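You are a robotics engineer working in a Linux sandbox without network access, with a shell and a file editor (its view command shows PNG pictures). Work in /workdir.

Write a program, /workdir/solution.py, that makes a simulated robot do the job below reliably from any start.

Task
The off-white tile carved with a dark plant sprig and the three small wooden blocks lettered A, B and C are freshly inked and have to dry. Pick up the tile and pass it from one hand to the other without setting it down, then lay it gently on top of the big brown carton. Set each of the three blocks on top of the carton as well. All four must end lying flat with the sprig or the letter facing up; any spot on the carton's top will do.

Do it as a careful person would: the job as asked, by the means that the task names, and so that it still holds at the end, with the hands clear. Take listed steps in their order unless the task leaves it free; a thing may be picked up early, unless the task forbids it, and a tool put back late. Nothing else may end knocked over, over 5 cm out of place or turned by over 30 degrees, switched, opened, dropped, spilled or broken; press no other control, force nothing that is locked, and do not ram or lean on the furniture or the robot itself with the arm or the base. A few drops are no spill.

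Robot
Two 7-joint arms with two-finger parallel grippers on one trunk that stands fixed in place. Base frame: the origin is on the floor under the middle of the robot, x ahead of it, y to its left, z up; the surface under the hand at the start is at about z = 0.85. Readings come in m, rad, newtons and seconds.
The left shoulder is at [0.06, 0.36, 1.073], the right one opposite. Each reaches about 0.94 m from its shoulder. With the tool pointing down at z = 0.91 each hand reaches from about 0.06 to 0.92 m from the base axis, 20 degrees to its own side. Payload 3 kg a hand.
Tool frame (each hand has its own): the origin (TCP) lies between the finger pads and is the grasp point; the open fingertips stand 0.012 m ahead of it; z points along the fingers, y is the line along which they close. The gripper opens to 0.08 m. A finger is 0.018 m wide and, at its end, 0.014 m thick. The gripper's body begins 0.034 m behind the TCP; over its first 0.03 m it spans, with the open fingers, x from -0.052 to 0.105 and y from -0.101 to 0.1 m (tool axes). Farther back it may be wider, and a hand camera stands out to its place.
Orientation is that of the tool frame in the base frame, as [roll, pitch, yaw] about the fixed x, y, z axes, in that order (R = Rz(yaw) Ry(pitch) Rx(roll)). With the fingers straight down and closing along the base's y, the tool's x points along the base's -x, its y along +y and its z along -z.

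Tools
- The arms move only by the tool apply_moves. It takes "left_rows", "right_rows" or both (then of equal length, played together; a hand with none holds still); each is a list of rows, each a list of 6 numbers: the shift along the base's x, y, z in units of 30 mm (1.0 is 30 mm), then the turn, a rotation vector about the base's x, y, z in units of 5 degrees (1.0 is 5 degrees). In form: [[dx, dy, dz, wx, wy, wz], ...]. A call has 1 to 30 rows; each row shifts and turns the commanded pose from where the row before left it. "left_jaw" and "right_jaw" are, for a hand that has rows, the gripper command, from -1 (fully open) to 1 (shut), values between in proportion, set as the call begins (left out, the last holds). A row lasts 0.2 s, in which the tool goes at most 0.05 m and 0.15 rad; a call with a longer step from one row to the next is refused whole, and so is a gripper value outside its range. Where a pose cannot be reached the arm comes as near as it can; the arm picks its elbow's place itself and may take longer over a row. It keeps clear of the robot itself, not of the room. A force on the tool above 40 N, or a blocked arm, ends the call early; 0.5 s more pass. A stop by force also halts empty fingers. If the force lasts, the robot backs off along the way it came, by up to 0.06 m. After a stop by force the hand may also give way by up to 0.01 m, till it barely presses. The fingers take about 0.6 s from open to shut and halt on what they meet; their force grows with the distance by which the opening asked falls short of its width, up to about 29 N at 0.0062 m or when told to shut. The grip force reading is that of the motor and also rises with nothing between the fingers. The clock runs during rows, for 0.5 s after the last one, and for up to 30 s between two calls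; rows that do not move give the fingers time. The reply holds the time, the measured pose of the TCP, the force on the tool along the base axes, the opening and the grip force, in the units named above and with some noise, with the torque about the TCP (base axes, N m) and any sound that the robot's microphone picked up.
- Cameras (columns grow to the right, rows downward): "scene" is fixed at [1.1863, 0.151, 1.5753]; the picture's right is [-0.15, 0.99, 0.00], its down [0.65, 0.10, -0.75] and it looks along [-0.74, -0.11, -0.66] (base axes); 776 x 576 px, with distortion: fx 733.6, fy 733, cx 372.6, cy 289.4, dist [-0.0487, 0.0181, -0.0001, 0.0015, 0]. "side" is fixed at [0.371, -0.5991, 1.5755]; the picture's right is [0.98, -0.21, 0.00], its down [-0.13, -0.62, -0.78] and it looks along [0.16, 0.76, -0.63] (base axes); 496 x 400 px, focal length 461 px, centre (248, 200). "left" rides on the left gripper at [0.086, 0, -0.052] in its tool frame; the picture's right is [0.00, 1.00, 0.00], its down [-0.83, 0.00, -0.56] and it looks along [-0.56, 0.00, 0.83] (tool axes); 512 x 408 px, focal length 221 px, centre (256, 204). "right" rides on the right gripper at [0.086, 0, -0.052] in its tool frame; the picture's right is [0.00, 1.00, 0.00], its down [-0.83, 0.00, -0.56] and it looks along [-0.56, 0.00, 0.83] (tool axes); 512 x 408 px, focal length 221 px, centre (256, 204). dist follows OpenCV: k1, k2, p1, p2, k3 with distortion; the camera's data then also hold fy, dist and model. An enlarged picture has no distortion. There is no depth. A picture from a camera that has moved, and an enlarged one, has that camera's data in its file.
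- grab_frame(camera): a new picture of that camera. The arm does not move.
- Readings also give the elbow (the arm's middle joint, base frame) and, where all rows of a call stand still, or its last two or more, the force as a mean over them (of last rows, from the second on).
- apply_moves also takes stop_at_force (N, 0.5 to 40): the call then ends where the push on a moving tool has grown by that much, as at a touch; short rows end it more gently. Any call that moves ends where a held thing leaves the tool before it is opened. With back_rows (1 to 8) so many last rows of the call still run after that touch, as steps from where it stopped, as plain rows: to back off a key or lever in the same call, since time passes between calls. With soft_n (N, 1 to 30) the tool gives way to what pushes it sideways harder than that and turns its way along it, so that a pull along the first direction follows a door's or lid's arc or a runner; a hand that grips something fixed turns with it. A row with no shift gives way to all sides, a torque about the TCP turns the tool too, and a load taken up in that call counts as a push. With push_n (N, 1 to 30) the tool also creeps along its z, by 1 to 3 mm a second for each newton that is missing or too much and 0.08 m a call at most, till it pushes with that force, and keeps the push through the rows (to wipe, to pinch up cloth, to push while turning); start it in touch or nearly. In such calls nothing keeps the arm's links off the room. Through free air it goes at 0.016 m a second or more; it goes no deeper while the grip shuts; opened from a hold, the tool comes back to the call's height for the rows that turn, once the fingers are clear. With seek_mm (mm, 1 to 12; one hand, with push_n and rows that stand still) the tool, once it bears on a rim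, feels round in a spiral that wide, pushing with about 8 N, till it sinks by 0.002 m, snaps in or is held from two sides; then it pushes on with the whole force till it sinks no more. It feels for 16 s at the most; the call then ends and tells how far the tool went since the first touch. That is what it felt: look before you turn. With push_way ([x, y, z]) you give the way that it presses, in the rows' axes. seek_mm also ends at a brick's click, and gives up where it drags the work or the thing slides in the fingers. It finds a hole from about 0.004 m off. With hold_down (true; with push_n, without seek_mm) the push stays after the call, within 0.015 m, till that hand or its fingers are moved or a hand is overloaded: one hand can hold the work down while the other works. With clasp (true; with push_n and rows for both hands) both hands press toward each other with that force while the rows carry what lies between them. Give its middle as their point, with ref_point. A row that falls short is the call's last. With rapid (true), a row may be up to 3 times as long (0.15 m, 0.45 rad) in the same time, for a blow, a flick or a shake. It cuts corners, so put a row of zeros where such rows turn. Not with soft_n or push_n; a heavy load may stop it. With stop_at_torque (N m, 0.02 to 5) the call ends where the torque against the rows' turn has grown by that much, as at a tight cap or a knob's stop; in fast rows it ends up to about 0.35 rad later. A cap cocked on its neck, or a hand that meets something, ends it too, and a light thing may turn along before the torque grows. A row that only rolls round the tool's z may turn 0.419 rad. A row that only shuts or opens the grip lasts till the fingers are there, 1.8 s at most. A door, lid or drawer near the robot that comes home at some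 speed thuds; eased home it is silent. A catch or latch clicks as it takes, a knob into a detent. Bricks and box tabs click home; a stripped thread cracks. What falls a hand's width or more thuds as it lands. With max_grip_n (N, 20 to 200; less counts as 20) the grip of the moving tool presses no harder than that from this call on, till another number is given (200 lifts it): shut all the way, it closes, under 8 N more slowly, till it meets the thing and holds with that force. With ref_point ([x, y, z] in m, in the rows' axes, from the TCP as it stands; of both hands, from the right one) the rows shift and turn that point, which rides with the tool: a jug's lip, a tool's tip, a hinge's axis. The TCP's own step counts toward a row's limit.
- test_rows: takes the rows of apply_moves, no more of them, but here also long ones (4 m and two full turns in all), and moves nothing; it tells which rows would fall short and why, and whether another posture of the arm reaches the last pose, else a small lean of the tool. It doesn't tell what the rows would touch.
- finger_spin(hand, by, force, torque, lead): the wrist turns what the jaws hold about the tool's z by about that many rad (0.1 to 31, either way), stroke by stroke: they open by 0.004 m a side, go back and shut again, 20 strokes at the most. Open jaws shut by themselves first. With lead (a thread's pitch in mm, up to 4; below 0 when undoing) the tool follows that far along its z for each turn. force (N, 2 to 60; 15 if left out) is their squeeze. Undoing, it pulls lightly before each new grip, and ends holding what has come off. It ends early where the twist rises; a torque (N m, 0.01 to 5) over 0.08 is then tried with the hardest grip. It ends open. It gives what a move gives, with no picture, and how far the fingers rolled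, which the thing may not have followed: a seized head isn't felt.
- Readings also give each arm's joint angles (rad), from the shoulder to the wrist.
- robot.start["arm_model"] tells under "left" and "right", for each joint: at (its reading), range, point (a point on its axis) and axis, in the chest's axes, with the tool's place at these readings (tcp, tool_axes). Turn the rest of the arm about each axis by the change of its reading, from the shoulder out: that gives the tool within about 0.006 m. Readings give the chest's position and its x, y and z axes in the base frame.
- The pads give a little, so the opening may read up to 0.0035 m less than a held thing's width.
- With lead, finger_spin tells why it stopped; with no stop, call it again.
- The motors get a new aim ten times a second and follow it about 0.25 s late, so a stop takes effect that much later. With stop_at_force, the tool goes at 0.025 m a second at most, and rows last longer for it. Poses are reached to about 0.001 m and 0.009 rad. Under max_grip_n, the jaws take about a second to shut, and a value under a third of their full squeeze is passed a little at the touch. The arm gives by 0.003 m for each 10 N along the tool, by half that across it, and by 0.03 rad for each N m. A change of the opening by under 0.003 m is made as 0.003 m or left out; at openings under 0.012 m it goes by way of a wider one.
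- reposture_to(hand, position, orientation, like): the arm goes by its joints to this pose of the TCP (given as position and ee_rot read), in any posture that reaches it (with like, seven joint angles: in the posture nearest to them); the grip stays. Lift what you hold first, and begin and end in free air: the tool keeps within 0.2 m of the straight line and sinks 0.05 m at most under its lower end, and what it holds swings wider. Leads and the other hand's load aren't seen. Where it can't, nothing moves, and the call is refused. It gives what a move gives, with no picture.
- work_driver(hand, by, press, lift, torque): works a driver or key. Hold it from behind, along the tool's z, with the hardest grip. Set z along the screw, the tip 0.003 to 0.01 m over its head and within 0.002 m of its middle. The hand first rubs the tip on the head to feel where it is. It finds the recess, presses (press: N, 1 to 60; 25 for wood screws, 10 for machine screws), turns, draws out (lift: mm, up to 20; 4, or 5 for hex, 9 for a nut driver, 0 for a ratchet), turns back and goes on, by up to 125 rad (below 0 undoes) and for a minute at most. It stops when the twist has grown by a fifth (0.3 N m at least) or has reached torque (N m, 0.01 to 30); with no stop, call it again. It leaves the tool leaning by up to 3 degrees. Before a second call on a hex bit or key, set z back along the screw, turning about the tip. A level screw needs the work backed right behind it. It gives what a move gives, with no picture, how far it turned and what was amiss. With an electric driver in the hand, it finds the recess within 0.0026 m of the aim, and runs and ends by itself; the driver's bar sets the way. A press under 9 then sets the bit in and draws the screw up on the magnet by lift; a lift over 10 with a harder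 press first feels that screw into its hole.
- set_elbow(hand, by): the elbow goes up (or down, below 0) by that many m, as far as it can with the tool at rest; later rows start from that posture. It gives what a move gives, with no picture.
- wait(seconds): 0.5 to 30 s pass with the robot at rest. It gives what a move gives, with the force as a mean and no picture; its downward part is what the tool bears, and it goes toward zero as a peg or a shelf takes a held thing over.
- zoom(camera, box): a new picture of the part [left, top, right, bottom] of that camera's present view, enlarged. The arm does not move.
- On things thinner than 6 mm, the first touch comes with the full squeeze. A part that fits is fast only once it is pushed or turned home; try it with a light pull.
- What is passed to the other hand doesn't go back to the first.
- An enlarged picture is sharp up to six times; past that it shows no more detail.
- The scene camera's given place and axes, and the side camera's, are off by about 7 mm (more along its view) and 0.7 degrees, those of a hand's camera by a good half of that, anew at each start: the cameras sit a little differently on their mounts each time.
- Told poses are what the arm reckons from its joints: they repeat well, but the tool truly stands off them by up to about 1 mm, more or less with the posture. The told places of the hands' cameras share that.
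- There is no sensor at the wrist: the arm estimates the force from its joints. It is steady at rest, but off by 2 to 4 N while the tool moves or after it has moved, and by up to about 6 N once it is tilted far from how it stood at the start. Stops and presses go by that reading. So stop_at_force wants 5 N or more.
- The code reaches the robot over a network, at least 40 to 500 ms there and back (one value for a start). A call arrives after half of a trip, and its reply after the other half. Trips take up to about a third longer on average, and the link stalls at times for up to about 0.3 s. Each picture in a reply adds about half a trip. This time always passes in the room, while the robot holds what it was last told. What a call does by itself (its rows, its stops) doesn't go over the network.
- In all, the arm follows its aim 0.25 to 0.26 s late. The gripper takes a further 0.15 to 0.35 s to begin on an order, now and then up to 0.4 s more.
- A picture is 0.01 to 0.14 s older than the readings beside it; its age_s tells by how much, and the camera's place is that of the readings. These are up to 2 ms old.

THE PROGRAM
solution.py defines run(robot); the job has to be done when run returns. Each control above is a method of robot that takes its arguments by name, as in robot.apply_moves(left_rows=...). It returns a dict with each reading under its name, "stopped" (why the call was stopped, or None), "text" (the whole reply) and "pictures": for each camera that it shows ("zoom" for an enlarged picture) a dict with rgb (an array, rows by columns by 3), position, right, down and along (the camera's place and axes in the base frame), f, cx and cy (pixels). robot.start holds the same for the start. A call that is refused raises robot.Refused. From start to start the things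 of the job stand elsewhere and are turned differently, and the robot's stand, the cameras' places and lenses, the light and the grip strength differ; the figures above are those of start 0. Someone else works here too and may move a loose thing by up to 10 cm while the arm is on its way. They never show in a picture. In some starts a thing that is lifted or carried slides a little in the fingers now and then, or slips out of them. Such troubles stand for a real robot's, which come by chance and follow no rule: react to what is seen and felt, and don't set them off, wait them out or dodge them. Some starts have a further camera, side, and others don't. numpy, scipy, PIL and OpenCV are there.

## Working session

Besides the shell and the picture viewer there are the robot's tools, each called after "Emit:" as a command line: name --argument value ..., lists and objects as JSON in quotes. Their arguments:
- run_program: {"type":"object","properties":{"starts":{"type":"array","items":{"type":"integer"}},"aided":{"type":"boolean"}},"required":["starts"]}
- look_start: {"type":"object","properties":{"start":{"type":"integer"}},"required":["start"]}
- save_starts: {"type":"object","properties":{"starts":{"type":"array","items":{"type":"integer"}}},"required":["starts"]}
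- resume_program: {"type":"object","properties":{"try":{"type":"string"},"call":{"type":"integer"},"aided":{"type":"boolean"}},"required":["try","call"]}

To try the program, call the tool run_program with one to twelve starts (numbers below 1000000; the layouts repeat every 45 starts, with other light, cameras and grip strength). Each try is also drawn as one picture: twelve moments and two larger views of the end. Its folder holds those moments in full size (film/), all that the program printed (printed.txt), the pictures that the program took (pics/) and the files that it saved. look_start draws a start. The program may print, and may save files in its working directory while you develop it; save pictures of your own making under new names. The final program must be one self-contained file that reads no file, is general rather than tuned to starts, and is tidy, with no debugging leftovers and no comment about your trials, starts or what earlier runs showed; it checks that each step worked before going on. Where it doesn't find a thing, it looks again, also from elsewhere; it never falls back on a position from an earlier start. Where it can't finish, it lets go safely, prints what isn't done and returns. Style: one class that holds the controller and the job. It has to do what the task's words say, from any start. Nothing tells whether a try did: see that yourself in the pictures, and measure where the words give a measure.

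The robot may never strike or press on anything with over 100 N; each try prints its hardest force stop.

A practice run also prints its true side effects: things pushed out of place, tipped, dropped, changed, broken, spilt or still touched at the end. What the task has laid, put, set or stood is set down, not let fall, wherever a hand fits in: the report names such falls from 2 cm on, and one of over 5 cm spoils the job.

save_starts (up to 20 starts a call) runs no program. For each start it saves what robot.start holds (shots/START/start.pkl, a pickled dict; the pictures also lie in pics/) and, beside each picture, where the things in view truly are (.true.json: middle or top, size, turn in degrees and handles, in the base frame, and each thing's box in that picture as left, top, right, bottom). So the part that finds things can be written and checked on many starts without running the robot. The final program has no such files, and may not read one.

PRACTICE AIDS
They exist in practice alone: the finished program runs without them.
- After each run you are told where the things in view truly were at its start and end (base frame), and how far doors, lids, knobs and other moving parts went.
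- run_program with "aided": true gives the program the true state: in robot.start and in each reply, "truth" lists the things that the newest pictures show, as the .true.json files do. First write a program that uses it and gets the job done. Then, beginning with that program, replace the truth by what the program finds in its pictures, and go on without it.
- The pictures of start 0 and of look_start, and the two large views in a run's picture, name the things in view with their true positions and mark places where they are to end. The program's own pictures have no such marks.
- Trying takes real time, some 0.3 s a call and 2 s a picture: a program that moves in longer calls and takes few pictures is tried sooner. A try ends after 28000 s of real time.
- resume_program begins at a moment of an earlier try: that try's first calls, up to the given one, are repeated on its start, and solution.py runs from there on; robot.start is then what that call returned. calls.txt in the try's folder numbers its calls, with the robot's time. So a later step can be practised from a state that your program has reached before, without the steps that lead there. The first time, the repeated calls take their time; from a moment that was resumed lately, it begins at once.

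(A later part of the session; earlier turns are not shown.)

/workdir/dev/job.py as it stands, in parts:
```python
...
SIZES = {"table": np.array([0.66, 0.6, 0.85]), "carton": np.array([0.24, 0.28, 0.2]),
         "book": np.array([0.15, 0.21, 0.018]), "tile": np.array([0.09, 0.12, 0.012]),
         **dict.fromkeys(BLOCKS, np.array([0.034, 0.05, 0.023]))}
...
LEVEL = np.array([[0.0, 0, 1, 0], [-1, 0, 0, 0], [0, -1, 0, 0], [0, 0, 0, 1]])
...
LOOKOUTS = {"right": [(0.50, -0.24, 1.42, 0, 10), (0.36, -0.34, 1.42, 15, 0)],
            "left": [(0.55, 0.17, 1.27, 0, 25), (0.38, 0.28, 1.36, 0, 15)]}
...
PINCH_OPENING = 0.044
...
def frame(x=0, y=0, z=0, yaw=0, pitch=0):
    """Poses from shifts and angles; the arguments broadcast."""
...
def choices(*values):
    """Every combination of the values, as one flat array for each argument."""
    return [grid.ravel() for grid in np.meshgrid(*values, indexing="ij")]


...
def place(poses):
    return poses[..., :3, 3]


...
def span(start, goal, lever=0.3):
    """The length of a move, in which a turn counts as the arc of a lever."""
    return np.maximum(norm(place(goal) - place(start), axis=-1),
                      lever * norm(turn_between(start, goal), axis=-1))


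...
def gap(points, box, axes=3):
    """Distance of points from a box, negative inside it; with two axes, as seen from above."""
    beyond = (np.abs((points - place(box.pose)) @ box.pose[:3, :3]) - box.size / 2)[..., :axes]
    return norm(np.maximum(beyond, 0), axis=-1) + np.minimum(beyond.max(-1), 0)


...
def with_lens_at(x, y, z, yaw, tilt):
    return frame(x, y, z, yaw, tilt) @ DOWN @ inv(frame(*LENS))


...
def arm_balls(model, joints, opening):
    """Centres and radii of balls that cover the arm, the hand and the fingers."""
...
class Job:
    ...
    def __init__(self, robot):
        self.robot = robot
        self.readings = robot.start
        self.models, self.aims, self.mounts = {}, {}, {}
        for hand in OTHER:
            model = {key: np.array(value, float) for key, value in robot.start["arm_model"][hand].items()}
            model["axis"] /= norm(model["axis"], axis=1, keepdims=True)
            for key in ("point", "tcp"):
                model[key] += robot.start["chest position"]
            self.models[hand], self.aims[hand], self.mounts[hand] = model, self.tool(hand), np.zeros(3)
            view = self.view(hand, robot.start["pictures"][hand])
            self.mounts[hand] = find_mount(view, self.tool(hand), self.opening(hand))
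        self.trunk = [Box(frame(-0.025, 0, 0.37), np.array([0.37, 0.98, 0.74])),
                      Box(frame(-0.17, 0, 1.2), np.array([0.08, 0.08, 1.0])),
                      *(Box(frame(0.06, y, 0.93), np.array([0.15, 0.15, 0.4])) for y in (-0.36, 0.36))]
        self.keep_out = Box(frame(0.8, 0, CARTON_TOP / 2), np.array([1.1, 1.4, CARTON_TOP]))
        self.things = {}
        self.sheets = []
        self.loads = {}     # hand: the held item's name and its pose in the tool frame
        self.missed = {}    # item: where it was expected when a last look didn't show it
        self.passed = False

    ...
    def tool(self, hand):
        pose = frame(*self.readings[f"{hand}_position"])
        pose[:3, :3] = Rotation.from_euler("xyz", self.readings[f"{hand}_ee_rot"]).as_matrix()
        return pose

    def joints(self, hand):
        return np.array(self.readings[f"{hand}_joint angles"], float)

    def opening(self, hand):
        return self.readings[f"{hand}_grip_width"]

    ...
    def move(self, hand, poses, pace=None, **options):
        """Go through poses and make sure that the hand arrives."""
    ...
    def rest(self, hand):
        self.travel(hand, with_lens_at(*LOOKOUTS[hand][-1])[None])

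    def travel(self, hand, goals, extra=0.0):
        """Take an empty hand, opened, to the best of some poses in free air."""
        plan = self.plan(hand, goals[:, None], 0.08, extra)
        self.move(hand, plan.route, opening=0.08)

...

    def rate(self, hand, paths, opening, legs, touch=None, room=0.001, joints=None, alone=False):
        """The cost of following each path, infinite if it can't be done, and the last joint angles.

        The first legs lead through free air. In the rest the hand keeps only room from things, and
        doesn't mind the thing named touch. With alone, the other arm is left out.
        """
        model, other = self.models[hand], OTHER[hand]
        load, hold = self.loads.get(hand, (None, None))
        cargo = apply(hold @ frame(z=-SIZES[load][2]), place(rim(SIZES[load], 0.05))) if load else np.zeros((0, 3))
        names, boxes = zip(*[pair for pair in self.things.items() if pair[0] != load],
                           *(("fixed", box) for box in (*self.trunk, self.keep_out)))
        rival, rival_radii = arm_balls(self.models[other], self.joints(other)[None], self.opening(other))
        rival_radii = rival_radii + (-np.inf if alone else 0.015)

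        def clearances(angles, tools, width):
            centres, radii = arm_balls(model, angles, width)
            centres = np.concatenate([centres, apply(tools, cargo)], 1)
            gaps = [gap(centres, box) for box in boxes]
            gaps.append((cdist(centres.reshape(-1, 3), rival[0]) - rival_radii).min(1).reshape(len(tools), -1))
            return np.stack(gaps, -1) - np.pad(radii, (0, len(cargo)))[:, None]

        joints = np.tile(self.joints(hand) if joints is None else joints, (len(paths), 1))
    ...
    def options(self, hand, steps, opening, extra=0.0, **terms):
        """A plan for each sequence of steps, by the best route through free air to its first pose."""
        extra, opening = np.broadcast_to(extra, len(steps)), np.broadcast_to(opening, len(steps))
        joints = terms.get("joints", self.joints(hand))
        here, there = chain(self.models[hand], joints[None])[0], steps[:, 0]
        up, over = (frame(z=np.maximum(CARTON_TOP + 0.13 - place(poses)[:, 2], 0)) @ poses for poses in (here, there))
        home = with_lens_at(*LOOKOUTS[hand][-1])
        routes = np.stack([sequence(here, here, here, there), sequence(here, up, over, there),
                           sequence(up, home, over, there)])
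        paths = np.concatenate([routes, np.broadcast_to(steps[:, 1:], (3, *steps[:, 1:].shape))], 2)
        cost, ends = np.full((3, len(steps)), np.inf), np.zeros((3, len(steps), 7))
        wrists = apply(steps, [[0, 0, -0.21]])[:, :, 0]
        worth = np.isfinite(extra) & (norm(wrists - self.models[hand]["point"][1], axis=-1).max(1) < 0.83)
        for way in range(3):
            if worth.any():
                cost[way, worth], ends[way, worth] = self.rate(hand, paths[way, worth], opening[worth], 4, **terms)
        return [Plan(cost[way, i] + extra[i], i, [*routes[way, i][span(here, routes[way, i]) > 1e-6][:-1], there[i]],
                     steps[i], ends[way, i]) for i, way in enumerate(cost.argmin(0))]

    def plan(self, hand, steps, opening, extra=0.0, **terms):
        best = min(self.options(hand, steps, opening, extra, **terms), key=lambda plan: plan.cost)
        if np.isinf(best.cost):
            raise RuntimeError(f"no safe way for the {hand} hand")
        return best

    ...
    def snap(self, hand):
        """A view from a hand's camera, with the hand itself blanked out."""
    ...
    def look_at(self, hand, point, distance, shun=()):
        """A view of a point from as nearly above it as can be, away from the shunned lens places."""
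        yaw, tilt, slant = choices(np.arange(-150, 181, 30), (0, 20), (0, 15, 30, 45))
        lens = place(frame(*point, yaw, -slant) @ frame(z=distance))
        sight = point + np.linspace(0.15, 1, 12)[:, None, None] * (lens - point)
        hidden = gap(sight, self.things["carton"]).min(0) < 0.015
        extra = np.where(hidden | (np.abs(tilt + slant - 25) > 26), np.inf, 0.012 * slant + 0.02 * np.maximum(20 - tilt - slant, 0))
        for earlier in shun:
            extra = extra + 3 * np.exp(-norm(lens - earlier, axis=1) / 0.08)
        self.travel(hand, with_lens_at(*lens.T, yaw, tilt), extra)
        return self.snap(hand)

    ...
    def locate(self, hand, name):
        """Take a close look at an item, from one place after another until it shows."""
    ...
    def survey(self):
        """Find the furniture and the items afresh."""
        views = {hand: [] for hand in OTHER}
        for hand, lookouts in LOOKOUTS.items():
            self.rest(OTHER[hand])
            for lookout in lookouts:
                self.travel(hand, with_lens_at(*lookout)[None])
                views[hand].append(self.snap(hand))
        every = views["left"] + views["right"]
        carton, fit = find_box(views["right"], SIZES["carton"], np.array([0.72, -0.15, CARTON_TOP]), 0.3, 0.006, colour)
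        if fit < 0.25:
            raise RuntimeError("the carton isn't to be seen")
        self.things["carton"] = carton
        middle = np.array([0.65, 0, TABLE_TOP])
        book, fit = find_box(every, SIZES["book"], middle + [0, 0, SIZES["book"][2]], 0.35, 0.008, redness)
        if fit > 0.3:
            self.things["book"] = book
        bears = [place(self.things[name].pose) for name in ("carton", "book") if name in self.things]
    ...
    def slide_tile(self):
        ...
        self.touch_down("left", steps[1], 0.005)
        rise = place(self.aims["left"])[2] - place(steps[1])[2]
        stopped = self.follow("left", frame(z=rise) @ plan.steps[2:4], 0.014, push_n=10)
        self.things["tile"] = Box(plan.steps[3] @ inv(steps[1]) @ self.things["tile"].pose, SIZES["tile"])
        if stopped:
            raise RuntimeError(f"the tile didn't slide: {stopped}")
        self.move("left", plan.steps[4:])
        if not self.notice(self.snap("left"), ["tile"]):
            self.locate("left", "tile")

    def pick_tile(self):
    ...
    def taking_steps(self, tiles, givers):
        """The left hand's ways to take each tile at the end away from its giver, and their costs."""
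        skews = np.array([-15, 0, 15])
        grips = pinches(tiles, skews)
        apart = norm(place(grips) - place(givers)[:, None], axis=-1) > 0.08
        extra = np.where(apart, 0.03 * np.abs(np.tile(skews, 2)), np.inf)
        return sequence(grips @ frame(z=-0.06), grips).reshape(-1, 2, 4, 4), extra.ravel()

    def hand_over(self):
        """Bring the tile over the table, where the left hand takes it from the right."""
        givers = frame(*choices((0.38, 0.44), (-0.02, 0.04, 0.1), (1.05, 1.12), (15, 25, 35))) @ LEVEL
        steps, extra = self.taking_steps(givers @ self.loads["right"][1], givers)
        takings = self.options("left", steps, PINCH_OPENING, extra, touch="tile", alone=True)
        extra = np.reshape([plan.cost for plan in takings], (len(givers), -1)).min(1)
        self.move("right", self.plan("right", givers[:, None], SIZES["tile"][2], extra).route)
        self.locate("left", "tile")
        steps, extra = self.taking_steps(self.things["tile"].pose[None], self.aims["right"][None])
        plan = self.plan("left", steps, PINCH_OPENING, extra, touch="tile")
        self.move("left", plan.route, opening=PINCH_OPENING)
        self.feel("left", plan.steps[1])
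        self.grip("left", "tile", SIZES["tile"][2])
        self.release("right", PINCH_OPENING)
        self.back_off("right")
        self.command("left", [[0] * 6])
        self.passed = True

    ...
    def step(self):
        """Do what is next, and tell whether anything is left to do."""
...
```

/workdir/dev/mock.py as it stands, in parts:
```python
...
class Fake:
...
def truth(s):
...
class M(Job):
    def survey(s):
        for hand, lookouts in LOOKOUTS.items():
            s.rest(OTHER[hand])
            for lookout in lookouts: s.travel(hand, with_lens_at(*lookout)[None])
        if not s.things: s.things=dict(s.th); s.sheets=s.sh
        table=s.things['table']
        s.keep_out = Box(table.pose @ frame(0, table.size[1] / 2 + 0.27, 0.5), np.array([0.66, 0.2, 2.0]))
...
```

```bash
cd /workdir/dev; cat > t12.py <<'E'
from mock import *
d,th,sh=truth(int(sys.argv[1])); rb=Fake(d); rb.aim={}; rb.inside={}; J=M(rb); rb.J=J; J.th=th; J.sh=sh; J.log=[]
J.survey()
while not J.loads: J.step()
print(J.models['left']['range'].T, J.joints('right'),place(J.tool('right')),J.log)
X=choices((0.32,0.38,0.44,0.5),(-0.08,-0.02,0.04,0.1),(1.05,1.15),(15,25,35,45,60))
givers=frame(*X)@LEVEL
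steps,extra=J.taking_steps(givers@J.loads['right'][1],givers)
tk=J.options('left',steps,PINCH_OPENING,extra,touch='tile',alone=True)
gv=J.options('right',givers[:,None],0.012,alone=True)
gv2=J.options('right',givers[:,None],0.012)
for i in range(len(givers)):
    b=min(tk[6*i:6*i+6],key=lambda p:p.cost)
    if np.isfinite(b.cost) or np.isfinite(gv[i].cost) and X[3][i]>30: print([x[i] for x in X],round(gv[i].cost,2),round(gv2[i].cost,2),gv[i].joints,np.array([p.cost for p in tk[6*i:6*i+6]]),b.joints)
E
python t12.py 0 | sed 's/np.[a-z]*64//g' | cut -c1-220 | head -90
```

```text
[[-2.862 -1.728 -2.862  0.105 -2.862 -0.576 -3.648]
 [ 2.862  1.728  2.862  3.037  2.862  3.124  2.077]] [ 0.003 -1.285  1.599  2.741 -0.752  0.427  0.71 ] [0.262 0.033 1.006] ['slide', 'r:tile(5)']
[(0.32), (-0.08), (1.05), (15)] inf inf [-0.089 -1.728  1.448  3.037 -0.81  -0.446  0.748] [  inf   inf   inf   inf   inf 0.783] [ 0.453  0.379 -0.028  1.997  1.245  1.881 -0.859]
[(0.32), (-0.08), (1.05), (25)] inf inf [-0.202 -1.728  1.605  3.037 -0.317 -0.576  0.449] [  inf   inf   inf   inf 0.434 0.756] [ 0.441  0.417 -0.011  1.936  1.182  1.941 -0.857]
[(0.32), (-0.08), (1.05), (35)] inf inf [-0.393 -1.728  1.72   3.037 -0.017 -0.576  0.292] [  inf   inf   inf   inf 0.299 0.795] [ 0.472  0.289 -0.077  2.133  1.287  1.838 -0.893]
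[(0.32), (-0.08), (1.05), (45)] inf inf [-0.52  -1.728  1.797  3.037  0.114 -0.576  0.278] [  inf   inf   inf 0.746 0.328 0.934] [ 0.521  0.159 -0.143  2.321  1.401  1.729 -0.924]
[(0.32), (-0.08), (1.05), (60)] inf inf [-0.597 -1.728  1.947  3.037  0.253 -0.576  0.394] [  inf   inf   inf 0.789   inf   inf] [ 0.527  0.129 -0.161  2.361  1.388  1.734 -0.936]
[(0.32), (-0.08), (1.15), (15)] inf inf [-0.259 -1.728  0.988  3.037 -1.01  -0.493  0.495] [  inf   inf   inf   inf 0.307 0.727] [ 0.434  0.411  0.03   1.699  1.173  2.129 -0.651]
[(0.32), (-0.08), (1.15), (25)] inf inf [-0.37  -1.7    1.036  3.037 -0.646 -0.576  0.176] [  inf   inf   inf 0.784 0.279 0.733] [ 0.454  0.265 -0.038  1.912  1.247  2.014 -0.683]
[(0.32), (-0.08), (1.15), (35)] inf inf [-0.44  -1.529  1.046  3.037 -0.449 -0.576 -0.084] [  inf   inf   inf 0.734 0.278 0.757] [ 0.489  0.119 -0.102  2.113  1.327  1.889 -0.702]
[(0.32), (-0.08), (1.15), (45)] inf inf [-0.474 -1.311  0.996  3.037 -0.405 -0.576 -0.317] [  inf   inf   inf 0.726 0.295 0.818] [ 0.535 -0.033 -0.158  2.302  1.415  1.746 -0.713]
[(0.32), (-0.08), (1.15), (60)] inf inf [-0.401 -0.912  0.751  3.037 -0.562 -0.576 -0.714] [  inf   inf   inf 0.748 0.386 1.13 ] [ 0.621 -0.277 -0.211  2.562  1.573  1.481 -0.722]
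[(0.32), (-0.02), (1.05), (15)] inf inf [-0.169 -1.728  1.431  2.938 -0.896 -0.325  0.83 ] [  inf   inf   inf   inf 0.341 0.743] [ 0.387  0.484 -0.009  1.821  1.01   2.107 -0.893]
[(0.32), (-0.02), (1.05), (25)] inf inf [-0.248 -1.728  1.554  3.037 -0.422 -0.576  0.526] [  inf   inf   inf 0.876 0.293 0.753] [ 0.4    0.364 -0.079  2.011  1.099  2.012 -0.92 ]
[(0.32), (-0.02), (1.05), (35)] inf inf [-0.379 -1.728  1.657  3.037 -0.086 -0.576  0.298] [  inf   inf   inf 0.746 0.298 0.784] [ 0.429  0.243 -0.152  2.196  1.193  1.915 -0.942]
[(0.32), (-0.02), (1.05), (45)] inf inf [-0.489 -1.728  1.709  3.037  0.051 -0.576  0.235] [  inf   inf   inf 0.744 0.32  0.866] [ 0.473  0.117 -0.228  2.377  1.291  1.808 -0.959]
[(0.32), (-0.02), (1.05), (60)] inf inf [-0.594 -1.728  1.796  3.037  0.164 -0.576  0.286] [  inf   inf   inf 0.776 0.444 1.333] [ 0.573 -0.097 -0.343  2.639  1.455  1.609 -0.978]
[(0.32), (-0.02), (1.15), (15)] 0.89 0.89 [-0.228 -1.622  1.072  2.886 -1.039 -0.312  0.588] [  inf   inf   inf 0.816 0.294 0.727] [ 0.396  0.342 -0.035  1.79   1.101  2.207 -0.724]
[(0.32), (-0.02), (1.15), (25)] inf inf [-0.384 -1.728  1.106  2.975 -0.722 -0.576  0.37 ] [  inf   inf   inf 0.757 0.279 0.732] [ 0.414  0.208 -0.108  1.985  1.169  2.098 -0.738]
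[(0.32), (-0.02), (1.15), (35)] inf inf [-0.44  -1.609  1.146  3.037 -0.454 -0.576  0.083] [  inf   inf   inf 0.735 0.278 0.756] [ 0.445  0.067 -0.178  2.174  1.239  1.977 -0.741]
[(0.32), (-0.02), (1.15), (45)] inf inf [-0.492 -1.441  1.148  3.037 -0.347 -0.576 -0.126] [  inf   inf   inf 0.727 0.294 0.823] [ 0.485 -0.085 -0.242  2.357  1.312  1.835 -0.735]
[(0.32), (-0.02), (1.15), (60)] inf inf [-0.511 -1.134  1.063  3.037 -0.384 -0.576 -0.43 ] [  inf   inf   inf 0.748 0.395 1.224] [ 0.554 -0.345 -0.308  2.619  1.437  1.568 -0.713]
[(0.32), (0.04), (1.05), (15)] 1.0 1.0 [-0.233 -1.651  1.434  2.762 -0.92  -0.17   0.83 ] [  inf   inf   inf 0.816 0.305 0.745] [ 0.345  0.436 -0.07   1.888  0.92   2.169 -0.973]
[(0.32), (0.04), (1.05), (25)] inf inf [-0.304 -1.728  1.481  2.857 -0.587 -0.539  0.663] [  inf   inf   inf 0.763 0.296 0.755] [ 0.355  0.329 -0.147  2.06   1.003  2.083 -0.985]
[(0.32), (0.04), (1.05), (35)] inf inf [-0.397 -1.728  1.596  2.927 -0.176 -0.576  0.358] [  inf   inf   inf 0.749 0.3   0.785] [ 0.379  0.216 -0.228  2.232  1.086  1.991 -0.993]
[(0.32), (0.04), (1.05), (45)] inf inf [-0.476 -1.728  1.655  2.984  0.002 -0.576  0.232] [  inf   inf   inf 0.747 0.321 0.864] [ 0.418  0.094 -0.313  2.404  1.17   1.888 -0.996]
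[(0.32), (0.04), (1.05), (60)] inf inf [-0.585 -1.728  1.711  3.037  0.111 -0.576  0.23 ] [  inf   inf   inf 0.778 0.443 1.349] [ 0.503 -0.125 -0.45   2.663  1.298  1.688 -0.988]
[(0.32), (0.04), (1.15), (15)] 0.62 0.62 [-0.23  -1.474  1.153  2.724 -1.016 -0.134  0.599] [  inf   inf   inf 0.802 0.299 0.73 ] [ 0.354  0.292 -0.099  1.853  1.012  2.284 -0.8  ]
[(0.32), (0.04), (1.15), (25)] inf inf [-0.424 -1.728  1.135  2.785 -0.845 -0.576  0.576] [  inf   inf   inf 0.762 0.283 0.733] [ 0.369  0.169 -0.177  2.03   1.077  2.182 -0.797]
[(0.32), (0.04), (1.15), (35)] inf inf [-0.477 -1.678  1.192  2.88  -0.506 -0.576  0.259] [  inf   inf   inf 0.74  0.28  0.759] [ 0.395  0.035 -0.255  2.207  1.14   2.066 -0.784]
[(0.32), (0.04), (1.15), (45)] inf inf [-0.511 -1.549  1.226  2.947 -0.341 -0.576  0.04 ] [  inf   inf   inf 0.731 0.297 0.833] [ 0.428 -0.115 -0.327  2.383  1.2    1.929 -0.761]
[(0.32), (0.04), (1.15), (60)] inf inf [-0.543 -1.312  1.214  3.012 -0.297 -0.576 -0.216] [  inf   inf   inf 0.755 0.413 1.26 ] [ 0.477 -0.387 -0.408  2.643  1.293  1.665 -0.708]
[(0.32), (0.1), (1.05), (15)] inf inf [-0.305 -1.523  1.465  2.587 -0.898 -0.022  0.783] [  inf   inf   inf 0.795 0.312 0.753] [ 0.299  0.405 -0.129  1.929  0.817  2.229 -1.055]
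[(0.32), (0.1), (1.05), (25)] inf inf [-0.378 -1.728  1.432  2.658 -0.745 -0.432  0.801] [  inf   inf   inf 0.771 0.304 0.785] [ 0.305  0.31  -0.212  2.083  0.897  2.151 -1.054]
[(0.32), (0.1), (1.05), (35)] inf inf [-0.448 -1.728  1.529  2.745 -0.287 -0.576  0.456] [  inf   inf   inf 0.758 0.323   inf] [ 0.324  0.208 -0.3    2.241  0.973  2.068 -1.05 ]
[(0.32), (0.1), (1.05), (45)] inf inf [-0.525 -1.728  1.6    2.797 -0.049 -0.576  0.259] [  inf   inf   inf 0.766   inf   inf] [ 0.31   0.244 -0.275  2.185  0.909  2.118 -1.071]
[(0.32), (0.1), (1.15), (15)] inf inf [-0.274 -1.348  1.24   2.556 -0.966  0.016  0.57 ] [  inf   inf   inf 0.816 0.31  0.741] [ 0.308  0.261 -0.16   1.888  0.91   2.36  -0.881]
[(0.32), (0.1), (1.15), (25)] inf inf [-0.441 -1.658  1.176  2.602 -0.922 -0.451  0.673] [  inf   inf   inf 0.776 0.295 0.79 ] [ 0.32   0.149 -0.244  2.048  0.974  2.266 -0.862]
[(0.32), (0.1), (1.15), (35)] inf inf [-0.533 -1.719  1.205  2.689 -0.59  -0.576  0.431] [  inf   inf   inf 0.753 0.322   inf] [ 0.34   0.025 -0.329  2.211  1.033  2.158 -0.834]
[(0.32), (0.1), (1.15), (45)] inf inf [-0.572 -1.626  1.258  2.762 -0.363 -0.576  0.189] [  inf   inf   inf 0.762   inf   inf] [ 0.325  0.07  -0.306  2.152  0.978  2.225 -0.864]
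[(0.38), (-0.08), (1.05), (25)] inf inf [-0.588 -1.728  1.667  3.037 -0.061 -0.576  0.285] [  inf   inf   inf   inf   inf 0.759] [ 0.411  0.387 -0.064  1.988  1.333  1.825 -0.838]
[(0.38), (-0.08), (1.05), (35)] inf inf [-0.696 -1.728  1.719  3.037  0.064 -0.576  0.237] [  inf   inf   inf   inf 0.321 0.761] [ 0.396  0.426 -0.048  1.926  1.269  1.887 -0.834]
[(0.38), (-0.08), (1.05), (45)] inf inf [-0.774 -1.728  1.775  3.037  0.139 -0.576  0.268] [  inf   inf   inf 0.797 0.303 0.795] [ 0.439  0.294 -0.112  2.129  1.379  1.777 -0.875]
[(0.38), (-0.08), (1.05), (60)] inf inf [-0.825 -1.728  1.894  3.037  0.252 -0.576  0.39 ] [  inf   inf   inf 0.754 0.353 0.95 ] [ 0.541  0.098 -0.208  2.406  1.571  1.596 -0.932]
[(0.38), (-0.08), (1.15), (15)] inf inf [-0.581 -1.721  1.11   2.997 -0.673 -0.576  0.316] [  inf   inf   inf   inf   inf 0.744] [ 0.395  0.378 -0.026  1.755  1.293  1.995 -0.625]
[(0.38), (-0.08), (1.15), (25)] inf inf [-0.64  -1.582  1.144  3.037 -0.43  -0.576  0.042] [  inf   inf   inf   inf 0.307 0.73 ] [ 0.382  0.425 -0.008  1.684  1.246  2.067 -0.622]
[(0.38), (-0.08), (1.15), (35)] inf inf [-0.691 -1.408  1.14   3.037 -0.342 -0.576 -0.163] [  inf   inf   inf 0.778 0.28  0.739] [ 0.414  0.273 -0.076  1.906  1.321  1.943 -0.659]
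[(0.38), (-0.08), (1.15), (45)] inf inf [-0.712 -1.2    1.089  3.037 -0.359 -0.576 -0.368] [  inf   inf   inf 0.734 0.283 0.768] [ 0.46   0.124 -0.138  2.11   1.404  1.806 -0.684]
[(0.38), (-0.08), (1.15), (60)] inf inf [-0.635 -0.831  0.875  3.037 -0.548 -0.576 -0.719] [  inf   inf   inf 0.734 0.324 0.901] [ 0.553 -0.107 -0.21   2.388  1.55   1.56  -0.712]
[(0.38), (-0.02), (1.05), (15)] inf inf [-0.45  -1.728  1.488  2.89  -0.579 -0.543  0.65 ] [  inf   inf   inf   inf 0.556 0.75 ] [ 0.32   0.642  0.022  1.567  1.015  2.175 -0.811]
[(0.38), (-0.02), (1.05), (25)] inf inf [-0.548 -1.728  1.605  2.96  -0.169 -0.576  0.351] [  inf   inf   inf   inf 0.306 0.747] [ 0.328  0.511 -0.045  1.783  1.1    2.069 -0.853]
[(0.38), (-0.02), (1.05), (35)] inf inf [-0.629 -1.728  1.664  3.017  0.006 -0.576  0.232] [  inf   inf   inf 0.767 0.295 0.759] [ 0.352  0.385 -0.115  1.986  1.191  1.967 -0.887]
[(0.38), (-0.02), (1.05), (45)] inf inf [-0.724 -1.728  1.698  3.037  0.084 -0.576  0.221] [  inf   inf   inf 0.747 0.302 0.791] [ 0.393  0.259 -0.187  2.18   1.288  1.861 -0.915]
[(0.38), (-0.02), (1.05), (60)] inf inf [-0.781 -1.728  1.781  3.037  0.181 -0.576  0.294] [  inf   inf   inf 0.753 0.349 0.955] [ 0.488  0.061 -0.299  2.455  1.452  1.678 -0.95 ]
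[(0.38), (-0.02), (1.15), (15)] inf inf [-0.574 -1.728  1.128  2.819 -0.839 -0.576  0.552] [  inf   inf   inf   inf 0.331 0.738] [ 0.325  0.515  0.001  1.536  1.119  2.267 -0.647]
[(0.38), (-0.02), (1.15), (25)] inf inf [-0.627 -1.669  1.185  2.913 -0.503 -0.576  0.234] [  inf   inf   inf 0.807 0.295 0.729] [ 0.34   0.37  -0.073  1.757  1.181  2.153 -0.683]
[(0.38), (-0.02), (1.15), (35)] inf inf [-0.661 -1.531  1.214  2.979 -0.342 -0.576  0.01 ] [  inf   inf   inf 0.757 0.281 0.737] [ 0.37   0.228 -0.145  1.964  1.248  2.034 -0.705]
[(0.38), (-0.02), (1.15), (45)] inf inf [-0.698 -1.366  1.211  3.02  -0.297 -0.576 -0.17 ] [  inf   inf   inf 0.735 0.282 0.764] [ 0.414  0.082 -0.214  2.16   1.32   1.899 -0.715]
[(0.38), (-0.02), (1.15), (60)] inf inf [-0.698 -1.078  1.128  3.037 -0.379 -0.576 -0.443] [  inf   inf   inf 0.732 0.321 0.911] [ 0.498 -0.156 -0.299  2.436  1.44   1.651 -0.718]
[(0.38), (0.04), (1.05), (15)] inf inf [-0.485 -1.728  1.435  2.701 -0.777 -0.409  0.811] [  inf   inf   inf 0.948 0.332 0.752] [ 0.276  0.594 -0.034  1.636  0.936  2.239 -0.896]
[(0.38), (0.04), (1.05), (25)] inf inf [-0.556 -1.728  1.533  2.792 -0.311 -0.576  0.467] [  inf   inf   inf 0.801 0.308 0.748] [ 0.282  0.477 -0.106  1.831  1.017  2.142 -0.921]
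[(0.38), (0.04), (1.05), (35)] inf inf [-0.639 -1.728  1.609  2.846 -0.056 -0.576  0.264] [  inf   inf   inf 0.767 0.298 0.76 ] [ 0.303  0.361 -0.182  2.019  1.102  2.046 -0.941]
[(0.38), (0.04), (1.05), (45)] inf inf [-0.696 -1.728  1.648  2.9    0.045 -0.576  0.205] [  inf   inf   inf 0.752 0.304 0.793] [ 0.34   0.242 -0.261  2.203  1.188  1.945 -0.957]
[(0.38), (0.04), (1.05), (60)] inf inf [-0.747 -1.728  1.707  2.96   0.133 -0.576  0.235] [  inf   inf   inf 0.757 0.354 0.96 ] [ 0.428  0.046 -0.39   2.473  1.326  1.765 -0.971]
[(0.38), (0.04), (1.15), (15)] inf inf [-0.545 -1.644  1.167  2.647 -0.943 -0.42   0.661] [  inf   inf   inf 0.926 0.334 0.742] [ 0.281  0.466 -0.058  1.601  1.043  2.346 -0.728]
[(0.38), (0.04), (1.15), (25)] inf inf [-0.647 -1.719  1.194  2.735 -0.613 -0.576  0.426] [  inf   inf   inf 0.809 0.301 0.732] [ 0.294  0.335 -0.135  1.801  1.103  2.239 -0.746]
[(0.38), (0.04), (1.15), (35)] inf inf [-0.687 -1.62   1.247  2.809 -0.377 -0.576  0.173] [  inf   inf   inf 0.764 0.285 0.739] [ 0.322  0.202 -0.213  1.994  1.165  2.125 -0.753]
[(0.38), (0.04), (1.15), (45)] inf inf [-0.714 -1.498  1.274  2.868 -0.278 -0.576  0.001] [  inf   inf   inf 0.742 0.285 0.77 ] [ 0.361  0.061 -0.29   2.182  1.227  1.995 -0.749]
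[(0.38), (0.04), (1.15), (60)] inf inf [-0.732 -1.287  1.265  2.927 -0.28  -0.576 -0.213] [  inf   inf   inf 0.739 0.334 0.925] [ 0.435 -0.182 -0.389  2.454  1.323  1.75  -0.728]
[(0.38), (0.1), (1.05), (15)] inf inf [-0.524 -1.691  1.438  2.517 -0.872 -0.234  0.849] [  inf   inf   inf 0.87  0.34  0.762] [ 0.228  0.564 -0.087  1.677  0.844  2.302 -0.982]
[(0.38), (0.1), (1.05), (25)] inf inf [-0.593 -1.728  1.459  2.61  -0.489 -0.56   0.628] [  inf   inf   inf 0.809 0.318 0.78 ] [ 0.232  0.461 -0.164  1.851  0.926  2.214 -0.992]
[(0.38), (0.1), (1.05), (35)] inf inf [-0.666 -1.728  1.552  2.668 -0.136 -0.576  0.333] [  inf   inf   inf 0.778 0.323   inf] [ 0.249  0.356 -0.245  2.025  1.006  2.125 -0.999]
[(0.38), (0.1), (1.05), (45)] inf inf [-0.73  -1.728  1.599  2.716  0.007 -0.576  0.215] [  inf   inf   inf 0.772   inf   inf] [ 0.236  0.392 -0.221  1.963  0.942  2.179 -1.017]
[(0.38), (0.1), (1.15), (15)] inf inf [-0.528 -1.477  1.239  2.481 -0.964 -0.207  0.653] [  inf   inf   inf 0.92  0.348 0.756] [ 0.234  0.436 -0.114  1.636  0.953  2.424 -0.813]
[(0.38), (0.1), (1.15), (25)] inf inf [-0.682 -1.728  1.186  2.539 -0.763 -0.576  0.629] [  inf   inf   inf 0.827 0.316 0.789] [ 0.244  0.319 -0.195  1.817  1.015  2.325 -0.814]
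[(0.38), (0.1), (1.15), (35)] inf inf [-0.726 -1.679  1.249  2.625 -0.443 -0.576  0.329] [  inf   inf   inf 0.781 0.327   inf] [ 0.268  0.197 -0.279  1.996  1.075  2.218 -0.807]
[(0.38), (0.1), (1.15), (45)] inf inf [-0.76  -1.582  1.298  2.687 -0.287 -0.576  0.136] [  inf   inf   inf 0.775   inf   inf] [ 0.252  0.241 -0.255  1.931  1.021  2.285 -0.83 ]
[(0.44), (-0.08), (1.05), (35)] inf inf [-0.915 -1.728  1.696  3.035  0.085 -0.576  0.219] [  inf   inf   inf   inf   inf 0.766] [ 0.381  0.396 -0.09   1.978  1.43   1.752 -0.819]
[(0.44), (-0.08), (1.05), (45)] inf inf [-0.972 -1.728  1.743  3.037  0.146 -0.576  0.261] [  inf   inf   inf   inf 0.315 0.772] [ 0.362  0.434 -0.075  1.918  1.365  1.816 -0.811]
[(0.44), (-0.08), (1.05), (60)] inf inf [-0.985 -1.728  1.846  3.037  0.252 -0.576  0.376] [  inf   inf   inf 0.752 0.324 0.844] [ 0.453  0.236 -0.168  2.218  1.55   1.639 -0.882]
[(0.44), (-0.08), (1.15), (15)] inf inf [-0.821 -1.659  1.194  2.9   -0.485 -0.576  0.222] [  inf   inf   inf   inf   inf 0.915] [ 0.324  0.552  0.013  1.497  1.298  2.039 -0.542]
[(0.44), (-0.08), (1.15), (25)] inf inf [-0.855 -1.519  1.224  2.966 -0.331 -0.576  0.001] [  inf   inf   inf   inf 0.508 0.748] [ 0.313  0.607  0.032  1.41   1.257  2.115 -0.528]
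[(0.44), (-0.08), (1.15), (35)] inf inf [-0.884 -1.353  1.219  3.009 -0.292 -0.576 -0.179] [  inf   inf   inf 1.009 0.305 0.736] [ 0.34   0.437 -0.039  1.67   1.323  1.988 -0.593]
[(0.44), (-0.08), (1.15), (45)] inf inf [-0.901 -1.16   1.177  3.029 -0.333 -0.576 -0.362] [  inf   inf   inf 0.766 0.284 0.749] [ 0.384  0.281 -0.105  1.899  1.402  1.854 -0.637]
[(0.44), (-0.08), (1.15), (60)] inf inf [-0.861 -0.841  1.031  3.028 -0.503 -0.576 -0.65 ] [  inf   inf   inf 0.732 0.301 0.814] [ 0.477  0.054 -0.189  2.201  1.541  1.624 -0.685]
[(0.44), (-0.02), (1.05), (15)] inf inf [-0.711 -1.728  1.531  2.797 -0.322 -0.576  0.473] [  inf   inf   inf   inf   inf 0.777] [ 0.268  0.63  -0.023  1.597  1.167  2.059 -0.763]
[(0.44), (-0.02), (1.05), (25)] inf inf [-0.796 -1.728  1.608  2.851 -0.061 -0.576  0.264] [  inf   inf   inf   inf 0.345 0.752] [ 0.26   0.676 -0.005  1.518  1.112  2.125 -0.758]
[(0.44), (-0.02), (1.05), (35)] inf inf [-0.854 -1.728  1.648  2.905  0.042 -0.576  0.204] [  inf   inf   inf 0.824 0.306 0.752] [ 0.279  0.534 -0.073  1.752  1.197  2.013 -0.811]
[(0.44), (-0.02), (1.05), (45)] inf inf [-0.893 -1.728  1.685  2.95   0.103 -0.576  0.215] [  inf   inf   inf 0.765 0.299 0.767] [ 0.315  0.402 -0.142  1.967  1.292  1.903 -0.853]
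[(0.44), (-0.02), (1.05), (60)] inf inf [-0.934 -1.728  1.759  2.983  0.192 -0.576  0.294] [  inf   inf   inf 0.749 0.319 0.837] [ 0.403  0.207 -0.248  2.262  1.454  1.728 -0.906]
```

```bash
cd /workdir/dev; python - <<'E'
s=open('job.py').read()
a=s.index('        givers = frame(*choices((0.38'); b=s.index('        self.locate("left", "tile")\n        steps, extra = self.taking_steps')
s=s[:a]+'''        givers = frame(*choices((0.32, 0.38, 0.44), (-0.04, 0.03, 0.1), (1.05, 1.12), (-15, 0, 15))) @ LEVEL
        tiles = givers @ self.loads["right"][1]
        beyond = np.maximum(gap(place(tiles), self.things["table"], 2) + 0.1, 0)
        givings = self.options("right", givers[:, None], SIZES["tile"][2], 10 * beyond)
        steps, extra = self.taking_steps(tiles, givers)
        extra += np.repeat([plan.cost for plan in givings], len(steps) // len(givers))
        taking = self.plan("left", steps, PINCH_OPENING, extra, touch="tile", alone=True)
        self.move("right", givings[taking.choice * len(givers) // len(steps)].route)
'''+s[b:]
open('job.py','w').write(s)
E
timeout 500 python mock.py v 0 2>&1 | cut -c1-250
```

```text
['slide'] 2.0 28 [ 0.694 -0.231  0.217  2.657  0.075  0.711 -0.461] [ 0.178 -0.416 -0.046  1.723 -0.019  1.834 -0.131]
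['slide', 'r:tile(5)'] 0.3 45 [ 0.273 -0.292 -0.079  1.789  0.03   1.901  0.206] [ 0.003 -1.285  1.599  2.741 -0.752  0.427  0.71 ]
['slide', 'r:tile(5)', 'l:tile(-170)'] 1.2 62 [ 0.217  0.52   0.213  1.598  0.848  2.333 -0.782] [ 0.081 -1.205  1.294  2.702 -0.768  0.554  0.423]
['r:tile(5)', 'l:tile(-170)', 'lay(-86,30)'] 1.4 85 [ 0.113  0.664  0.069  1.544  1.68   1.356 -0.653] [ 0.327  0.156  0.092  1.299 -0.156  1.367 -2.72 ]
['l:tile(-170)', 'lay(-86,30)', 'push15'] 0.2 97 [ 0.216  0.571 -0.006  1.518  1.39   1.166 -0.431] [ 0.327  0.156  0.092  1.299 -0.156  1.367 -2.72 ]
Traceback (most recent call last):
  File "/workdir/dev/mock.py", line 79, in <module>
    if sys.argv[1]=='v': print(one(int(sys.argv[2]),True))
                               ~~~^^^^^^^^^^^^^^^^^^^^^^^
  File "/workdir/dev/mock.py", line 74, in one
    t1=time.time(); more=J.step(); print(J.log[-3:],round(time.time()-t1,1),round(rb.t),J.joints('left'),J.joints('right'))
                         ~~~~~~^^
  File "/workdir/dev/job.py", line 1026, in step
    self.pick_block(blocks)
    ~~~~~~~~~~~~~~~^^^^^^^^
  File "/workdir/dev/job.py", line 970, in pick_block
    return self.move_block(hand, name, plan.steps, opening, keep_free)
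           ~~~~~~~~~~~~~~~^^^^^^^^^^^^^^^^^^^^^^^^^^^^^^^^^^^^^^^^^^^^
  File "/workdir/dev/job.py", line 975, in move_block
    plan = self.plan(hand, steps[None], opening, touch=name)
  File "/workdir/dev/job.py", line 579, in plan
    raise RuntimeError(f"no safe way for the {hand} hand")
RuntimeError: no safe way for the right hand
```

```bash
cd /workdir/dev; python - <<'E'
s=open('job.py').read()
s=s.replace("alone=True","ahead=True").replace("alone=False","ahead=False")
s=s.replace("With alone, the other arm is left out.","Planning ahead, the other arm is taken to rest.")
s=s.replace('''        rival, rival_radii = arm_balls(self.models[other], self.joints(other)[None], self.opening(other))
        rival_radii = rival_radii + (-np.inf if alone else 0.015)
''','''        posture = self.resting[other] if ahead else self.joints(other)
        rival, rival_radii = arm_balls(self.models[other], posture[None], self.opening(other))
''')
s=s.replace("- rival_radii).min(1).reshape(len(tools), -1))","- rival_radii).min(1).reshape(len(tools), -1) - 0.015)")
s=s.replace('''        self.travel(hand, with_lens_at(*LOOKOUTS[hand][-1])[None])
''','''        home = with_lens_at(*LOOKOUTS[hand][-1])
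        if span(self.aims[hand], home) > 0.005:
            self.travel(hand, home[None])
        self.resting[hand] = self.joints(hand)
''')
s=s.replace("self.models, self.aims, self.mounts = {}, {}, {}","self.models, self.aims, self.mounts, self.resting = {}, {}, {}, {}")
s=s.replace('''                views[hand].append(self.snap(hand))
''','''                views[hand].append(self.snap(hand))
            self.rest(hand)
''')
s=s.replace("0.012 * slant + 0.02 * np.maximum(20 - tilt - slant, 0))","0.012 * slant + 0.02 * np.maximum(20 - tilt - slant, 0) + 0.003 * np.abs(yaw))")
open('job.py','w').write(s)
s=open('mock.py').read()
s=s.replace("with_lens_at(*lookout)[None])\n","with_lens_at(*lookout)[None])\n            s.rest(hand)\n")
open('mock.py','w').write(s)
E
timeout 570 python mock.py all 2>&1 | cut -c1-260
```

```text
0 cpu 11 sim 175 calls 63 slack 0.27 slide r:tile(5) l:tile(-170) lay(-86,30) push15 l:A >c l:B >c l:C >c | Trouble: no safe way for the left hand; All four lie on the carton.
1 cpu 13 sim 169 calls 63 slack 0.17 slide r:tile(0) l:tile(-180) lay(-94,30) push15 r:C >c r:B >c r:A >c | All four lie on the carton.
2 cpu 11 sim 170 calls 64 slack 0.17 slide r:tile(-0) l:tile(-180) lay(-82,30) push15 r:A >c r:B >c r:C >t | Trouble: no place to set C down; Not on the carton as asked: C
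3 cpu 15 sim 211 calls 79 slack 0.07 slide r:tile(0) l:tile(180) lay(-98,30) push15 r:B >c r:C >c l:A >t r:A >c | Trouble: no place to set B down; Trouble: no place to set A down; Trouble: no safe way for the right hand; All four lie on the carton.
4 cpu 11 sim 75 calls 31 slack 0.17 slide r:tile(0) l:tile(-180) | Trouble: no place to lay the tile on the carton; Trouble: no place to lay the tile on the table; Not on the carton as asked: tile, A, B, C
5 cpu 11 sim 190 calls 73 slack 0.28 slide r:tile(5) l:tile(-170) lay(-90,30) push15 l:A >c r:C >c r:B >c | Trouble: no place to set C down; Trouble: no place to set B down; All four lie on the carton.
6 cpu 15 sim 184 calls 69 slack 0.16 slide r:tile(0) l:tile(-165) lay(-89,30) push15 r:C >c l:A >c r:B >c | Trouble: no place to set C down; All four lie on the carton.
7 cpu 11 sim 143 calls 55 slack 0.17 slide r:tile(-0) l:tile(-180) lay(-85,30) push15 r:A >c r:C >t | Trouble: no place to set C down; Not on the carton as asked: B, C
8 cpu 9 sim 92 calls 35 slack 0.17 slide r:tile(0) l:tile(-180) lay(-101,30) push15 | Trouble: no safe way for the left hand; Not on the carton as asked: A, B, C
9 cpu 12 sim 176 calls 67 slack 0.17 slide r:tile(0) l:tile(180) lay(-60,51) push15 r:A >c r:B >c | Trouble: no way to move C; Trouble: no safe way for the left hand; Trouble: no safe way for the right hand; Not on the carton as asked: C
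10 cpu 11 sim 180 calls 64 slack 0.28 slide r:tile(0) l:tile(180) lay(-71,30) push15 r:C >c r:B >c r:A >c | All four lie on the carton.
11 cpu 12 sim 175 calls 64 slack 0.17 slide r:tile(-0) l:tile(180) lay(-72,30) push15 r:B >c r:C >c r:A >c | All four lie on the carton.
12 cpu 8 sim 77 calls 31 slack 0.13 slide r:tile(5) l:tile(-155) | Trouble: no place to lay the tile on the carton; Trouble: no place to lay the tile on the table; Not on the carton as asked: tile, A, B, C
13 cpu 11 sim 174 calls 64 slack 0.17 slide r:tile(-0) l:tile(180) lay(-111,30) push15 r:C >c r:A >c r:B >c | All four lie on the carton.
14 cpu 10 sim 141 calls 54 slack 0.17 slide r:tile(0) l:tile(-180) lay(-75,30) push15 r:B >c l:A >c | Trouble: no safe way for the left hand; Not on the carton as asked: C
15 cpu 12 sim 182 calls 64 slack 0.17 slide r:tile(-0) l:tile(180) lay(-90,30) push15 r:A >c r:C >c r:B >c | Trouble: no safe way for the right hand; All four lie on the carton.
16 cpu 8 sim 77 calls 31 slack 0.17 slide r:tile(-0) l:tile(-180) | Trouble: no place to lay the tile on the carton; Trouble: no place to lay the tile on the table; Not on the carton as asked: tile, A, B, C
17 cpu 6 sim 95 calls 35 slack 0.14 slide r:tile(-30) l:tile(-165) lay(-64,51) push15 | Trouble: no safe way for the left hand; Not on the carton as asked: A, B, C
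18 cpu 9 sim 144 calls 55 slack 0.17 slide r:tile(0) l:tile(180) lay(-83,30) push15 r:B >c r:C >t | Trouble: no place to set C down; Not on the carton as asked: A, C
19 cpu 103 sim 793 calls 439 slack 0.12 slide r:tile(-0) l:tile(180) lay(-82,51) push15 r:B >c r:A >c l:C >t l:C >t l:C >t l:C >t l:C >t l:C >t l:C >t l:C >t l:C >t l:C >t l:C >t l:C >t l:C >t l:C >t l:C >t l:C >t l:C >t l:C >t l:C >t l:C >t l:C >t l:C >t l:C 
20 cpu 11 sim 157 calls 57 slack 0.12 slide r:tile(5) l:tile(-170) lay(-80,30) push15 r:B >c l:C >c | Trouble: no safe way for the right hand; Trouble: no safe way for the left hand; Not on the carton as asked: A
21 cpu 7 sim 97 calls 36 slack 0.14 slide r:tile(-30) l:tile(-165) lay(-68,43) push20 | Trouble: no safe way for the left hand; Not on the carton as asked: A, B, C
22 cpu 117 sim 794 calls 427 slack 0.07 slide r:tile(10) l:tile(-175) lay(-100,30) push15 r:A >c l:C >t r:C >c l:B >t l:B >t l:B >t l:B >t l:B >t l:B >t l:B >t l:B >t l:B >t l:B >t l:B >t l:B >t l:B >t l:B >t l:B >t l:B >t l:B >t l:B >t l:B >t l:B >t l:B >t l:
23 cpu 14 sim 198 calls 75 slack 0.17 slide r:tile(-0) l:tile(180) lay(-108,30) push15 r:C >c r:A >c l:B >t r:B >c | All four lie on the carton.
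24 cpu 9 sim 186 calls 65 slack 0.12 slide r:tile(10) l:tile(-175) lay(-95,30) push15 r:A >c r:C >c r:B >c | All four lie on the carton.
25 cpu 112 sim 803 calls 442 slack 0.12 slide r:tile(0) l:tile(180) lay(-89,30) push15 r:C >c r:A >c l:B >t l:B >t l:B >t l:B >t l:B >t l:B >t l:B >t l:B >t l:B >t l:B >t l:B >t l:B >t l:B >t l:B >t l:B >t l:B >t l:B >t l:B >t l:B >t l:B >t l:B >t l:B >t l:B >
26 cpu 121 sim 805 calls 441 slack 0.12 slide r:tile(15) l:tile(180) lay(-86,30) push15 r:B >c r:C >c l:A >t l:A >t l:A >t l:A >t l:A >t l:A >t l:A >t l:A >t l:A >t l:A >t l:A >t r:A >t r:A >t r:A >t r:A >t r:A >t r:A >t r:A >t r:A >t r:A >t r:A >t r:A >t r:A 
27 cpu 16 sim 229 calls 88 slack 0.14 slide r:tile(-30) l:tile(-165) lay(-61,51) push15 r:B >c l:C >t r:C >c l:A >t r:A >c | All four lie on the carton.
28 cpu 13 sim 179 calls 68 slack 0.13 slide r:tile(-0) l:tile(-180) lay(-90,30) push15 r:C >c l:A >t r:A >c | Trouble: no place to set C down; Trouble: no place to set A down; Trouble: no safe way for the right hand; Not on the carton as asked: B
29 cpu 13 sim 206 calls 77 slack 0.32 slide r:tile(-20) l:tile(-160) lay(-60,46) push17 r:B >c r:C >c l:A >t r:A >c | All four lie on the carton.
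30 cpu 11 sim 179 calls 66 slack 0.15 slide r:tile(5) l:tile(-170) lay(-100,30) push15 r:A >c r:C >c r:B >c | All four lie on the carton.
31 cpu 8 sim 96 calls 36 slack 0.17 slide r:tile(-0) l:tile(180) lay(-102,30) push15 | Trouble: no safe way for the left hand; Not on the carton as asked: A, B, C
32 cpu 11 sim 166 calls 64 slack 0.28 slide r:tile(-0) l:tile(-180) lay(-87,30) push15 r:C >c r:B >c r:A >t | Trouble: no place to set A down; Not on the carton as asked: A
33 cpu 12 sim 178 calls 68 slack 0.12 slide r:tile(-0) l:tile(-180) lay(-87,51) push15 r:A >c r:B >c r:C >c | Trouble: no place to set B down; All four lie on the carton.
34 cpu 10 sim 169 calls 62 slack 0.28 slide r:tile(0) l:tile(-180) lay(-93,30) push15 r:A >c r:C >c r:B >c | All four lie on the carton.
35 cpu 13 sim 193 calls 73 slack 0.28 slide r:tile(-0) l:tile(-180) lay(-108,30) push15 r:B >c r:C >c l:A >t r:A >c | Trouble: no safe way for the right hand; All four lie on the carton.
36 cpu 12 sim 177 calls 66 slack 0.17 slide r:tile(0) l:tile(180) lay(-85,30) push15 r:A >c l:C >c r:B >c | All four lie on the carton.
37 cpu 15 sim 186 calls 74 slack 0.18 slide r:tile(5) l:tile(-170) lay(-86,30) push15 l:A >c l:B >c r:C >t | Trouble: no safe way for the right hand; Trouble: no place to set C down; Not on the carton as asked: C
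38 cpu 135 sim 799 calls 438 slack 0.08 slide r:tile(10) l:tile(-175) lay(-89,30) push15 r:C >c r:A >c l:B >t l:B >t l:B >t l:B >t l:B >t l:B >t l:B >t r:B >t r:B >t r:B >t r:B >t r:B >t r:B >t r:B >t r:B >t r:B >t r:B >t r:B >t r:B >t r:B >t r:B >t r:B >t r:B
39 cpu 16 sim 226 calls 86 slack 0.17 slide r:tile(-0) l:tile(180) lay(-95,30) push15 r:A >c l:B >t r:B >c l:C >t r:C >c | All four lie on the carton.
40 cpu 14 sim 205 calls 75 slack 0.12 slide r:tile(0) l:tile(-180) lay(-90,30) push15 r:C >c r:A >c l:B >t r:B >c | Trouble: no safe way for the right hand; All four lie on the carton.
41 cpu 13 sim 170 calls 62 slack 0.21 slide r:tile(-0) l:tile(-180) lay(-103,30) push15 r:C >c r:B >c l:A >c | Trouble: no safe way for the left hand; All four lie on the carton.
42 cpu 10 sim 143 calls 55 slack 0.25 slide r:tile(5) l:tile(-170) lay(-89,30) push15 r:A >c r:C >t | Trouble: no place to set C down; Not on the carton as asked: B, C
43 cpu 9 sim 77 calls 31 slack 0.17 slide r:tile(-0) l:tile(180) | Trouble: no place to lay the tile on the carton; Trouble: no place to lay the tile on the table; Not on the carton as asked: tile, A, B, C
44 cpu 12 sim 171 calls 63 slack 0.17 slide r:tile(-0) l:tile(180) lay(-84,30) push15 r:C >c r:A >c r:B >c | Trouble: no safe way for the right hand; All four lie on the carton.
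```

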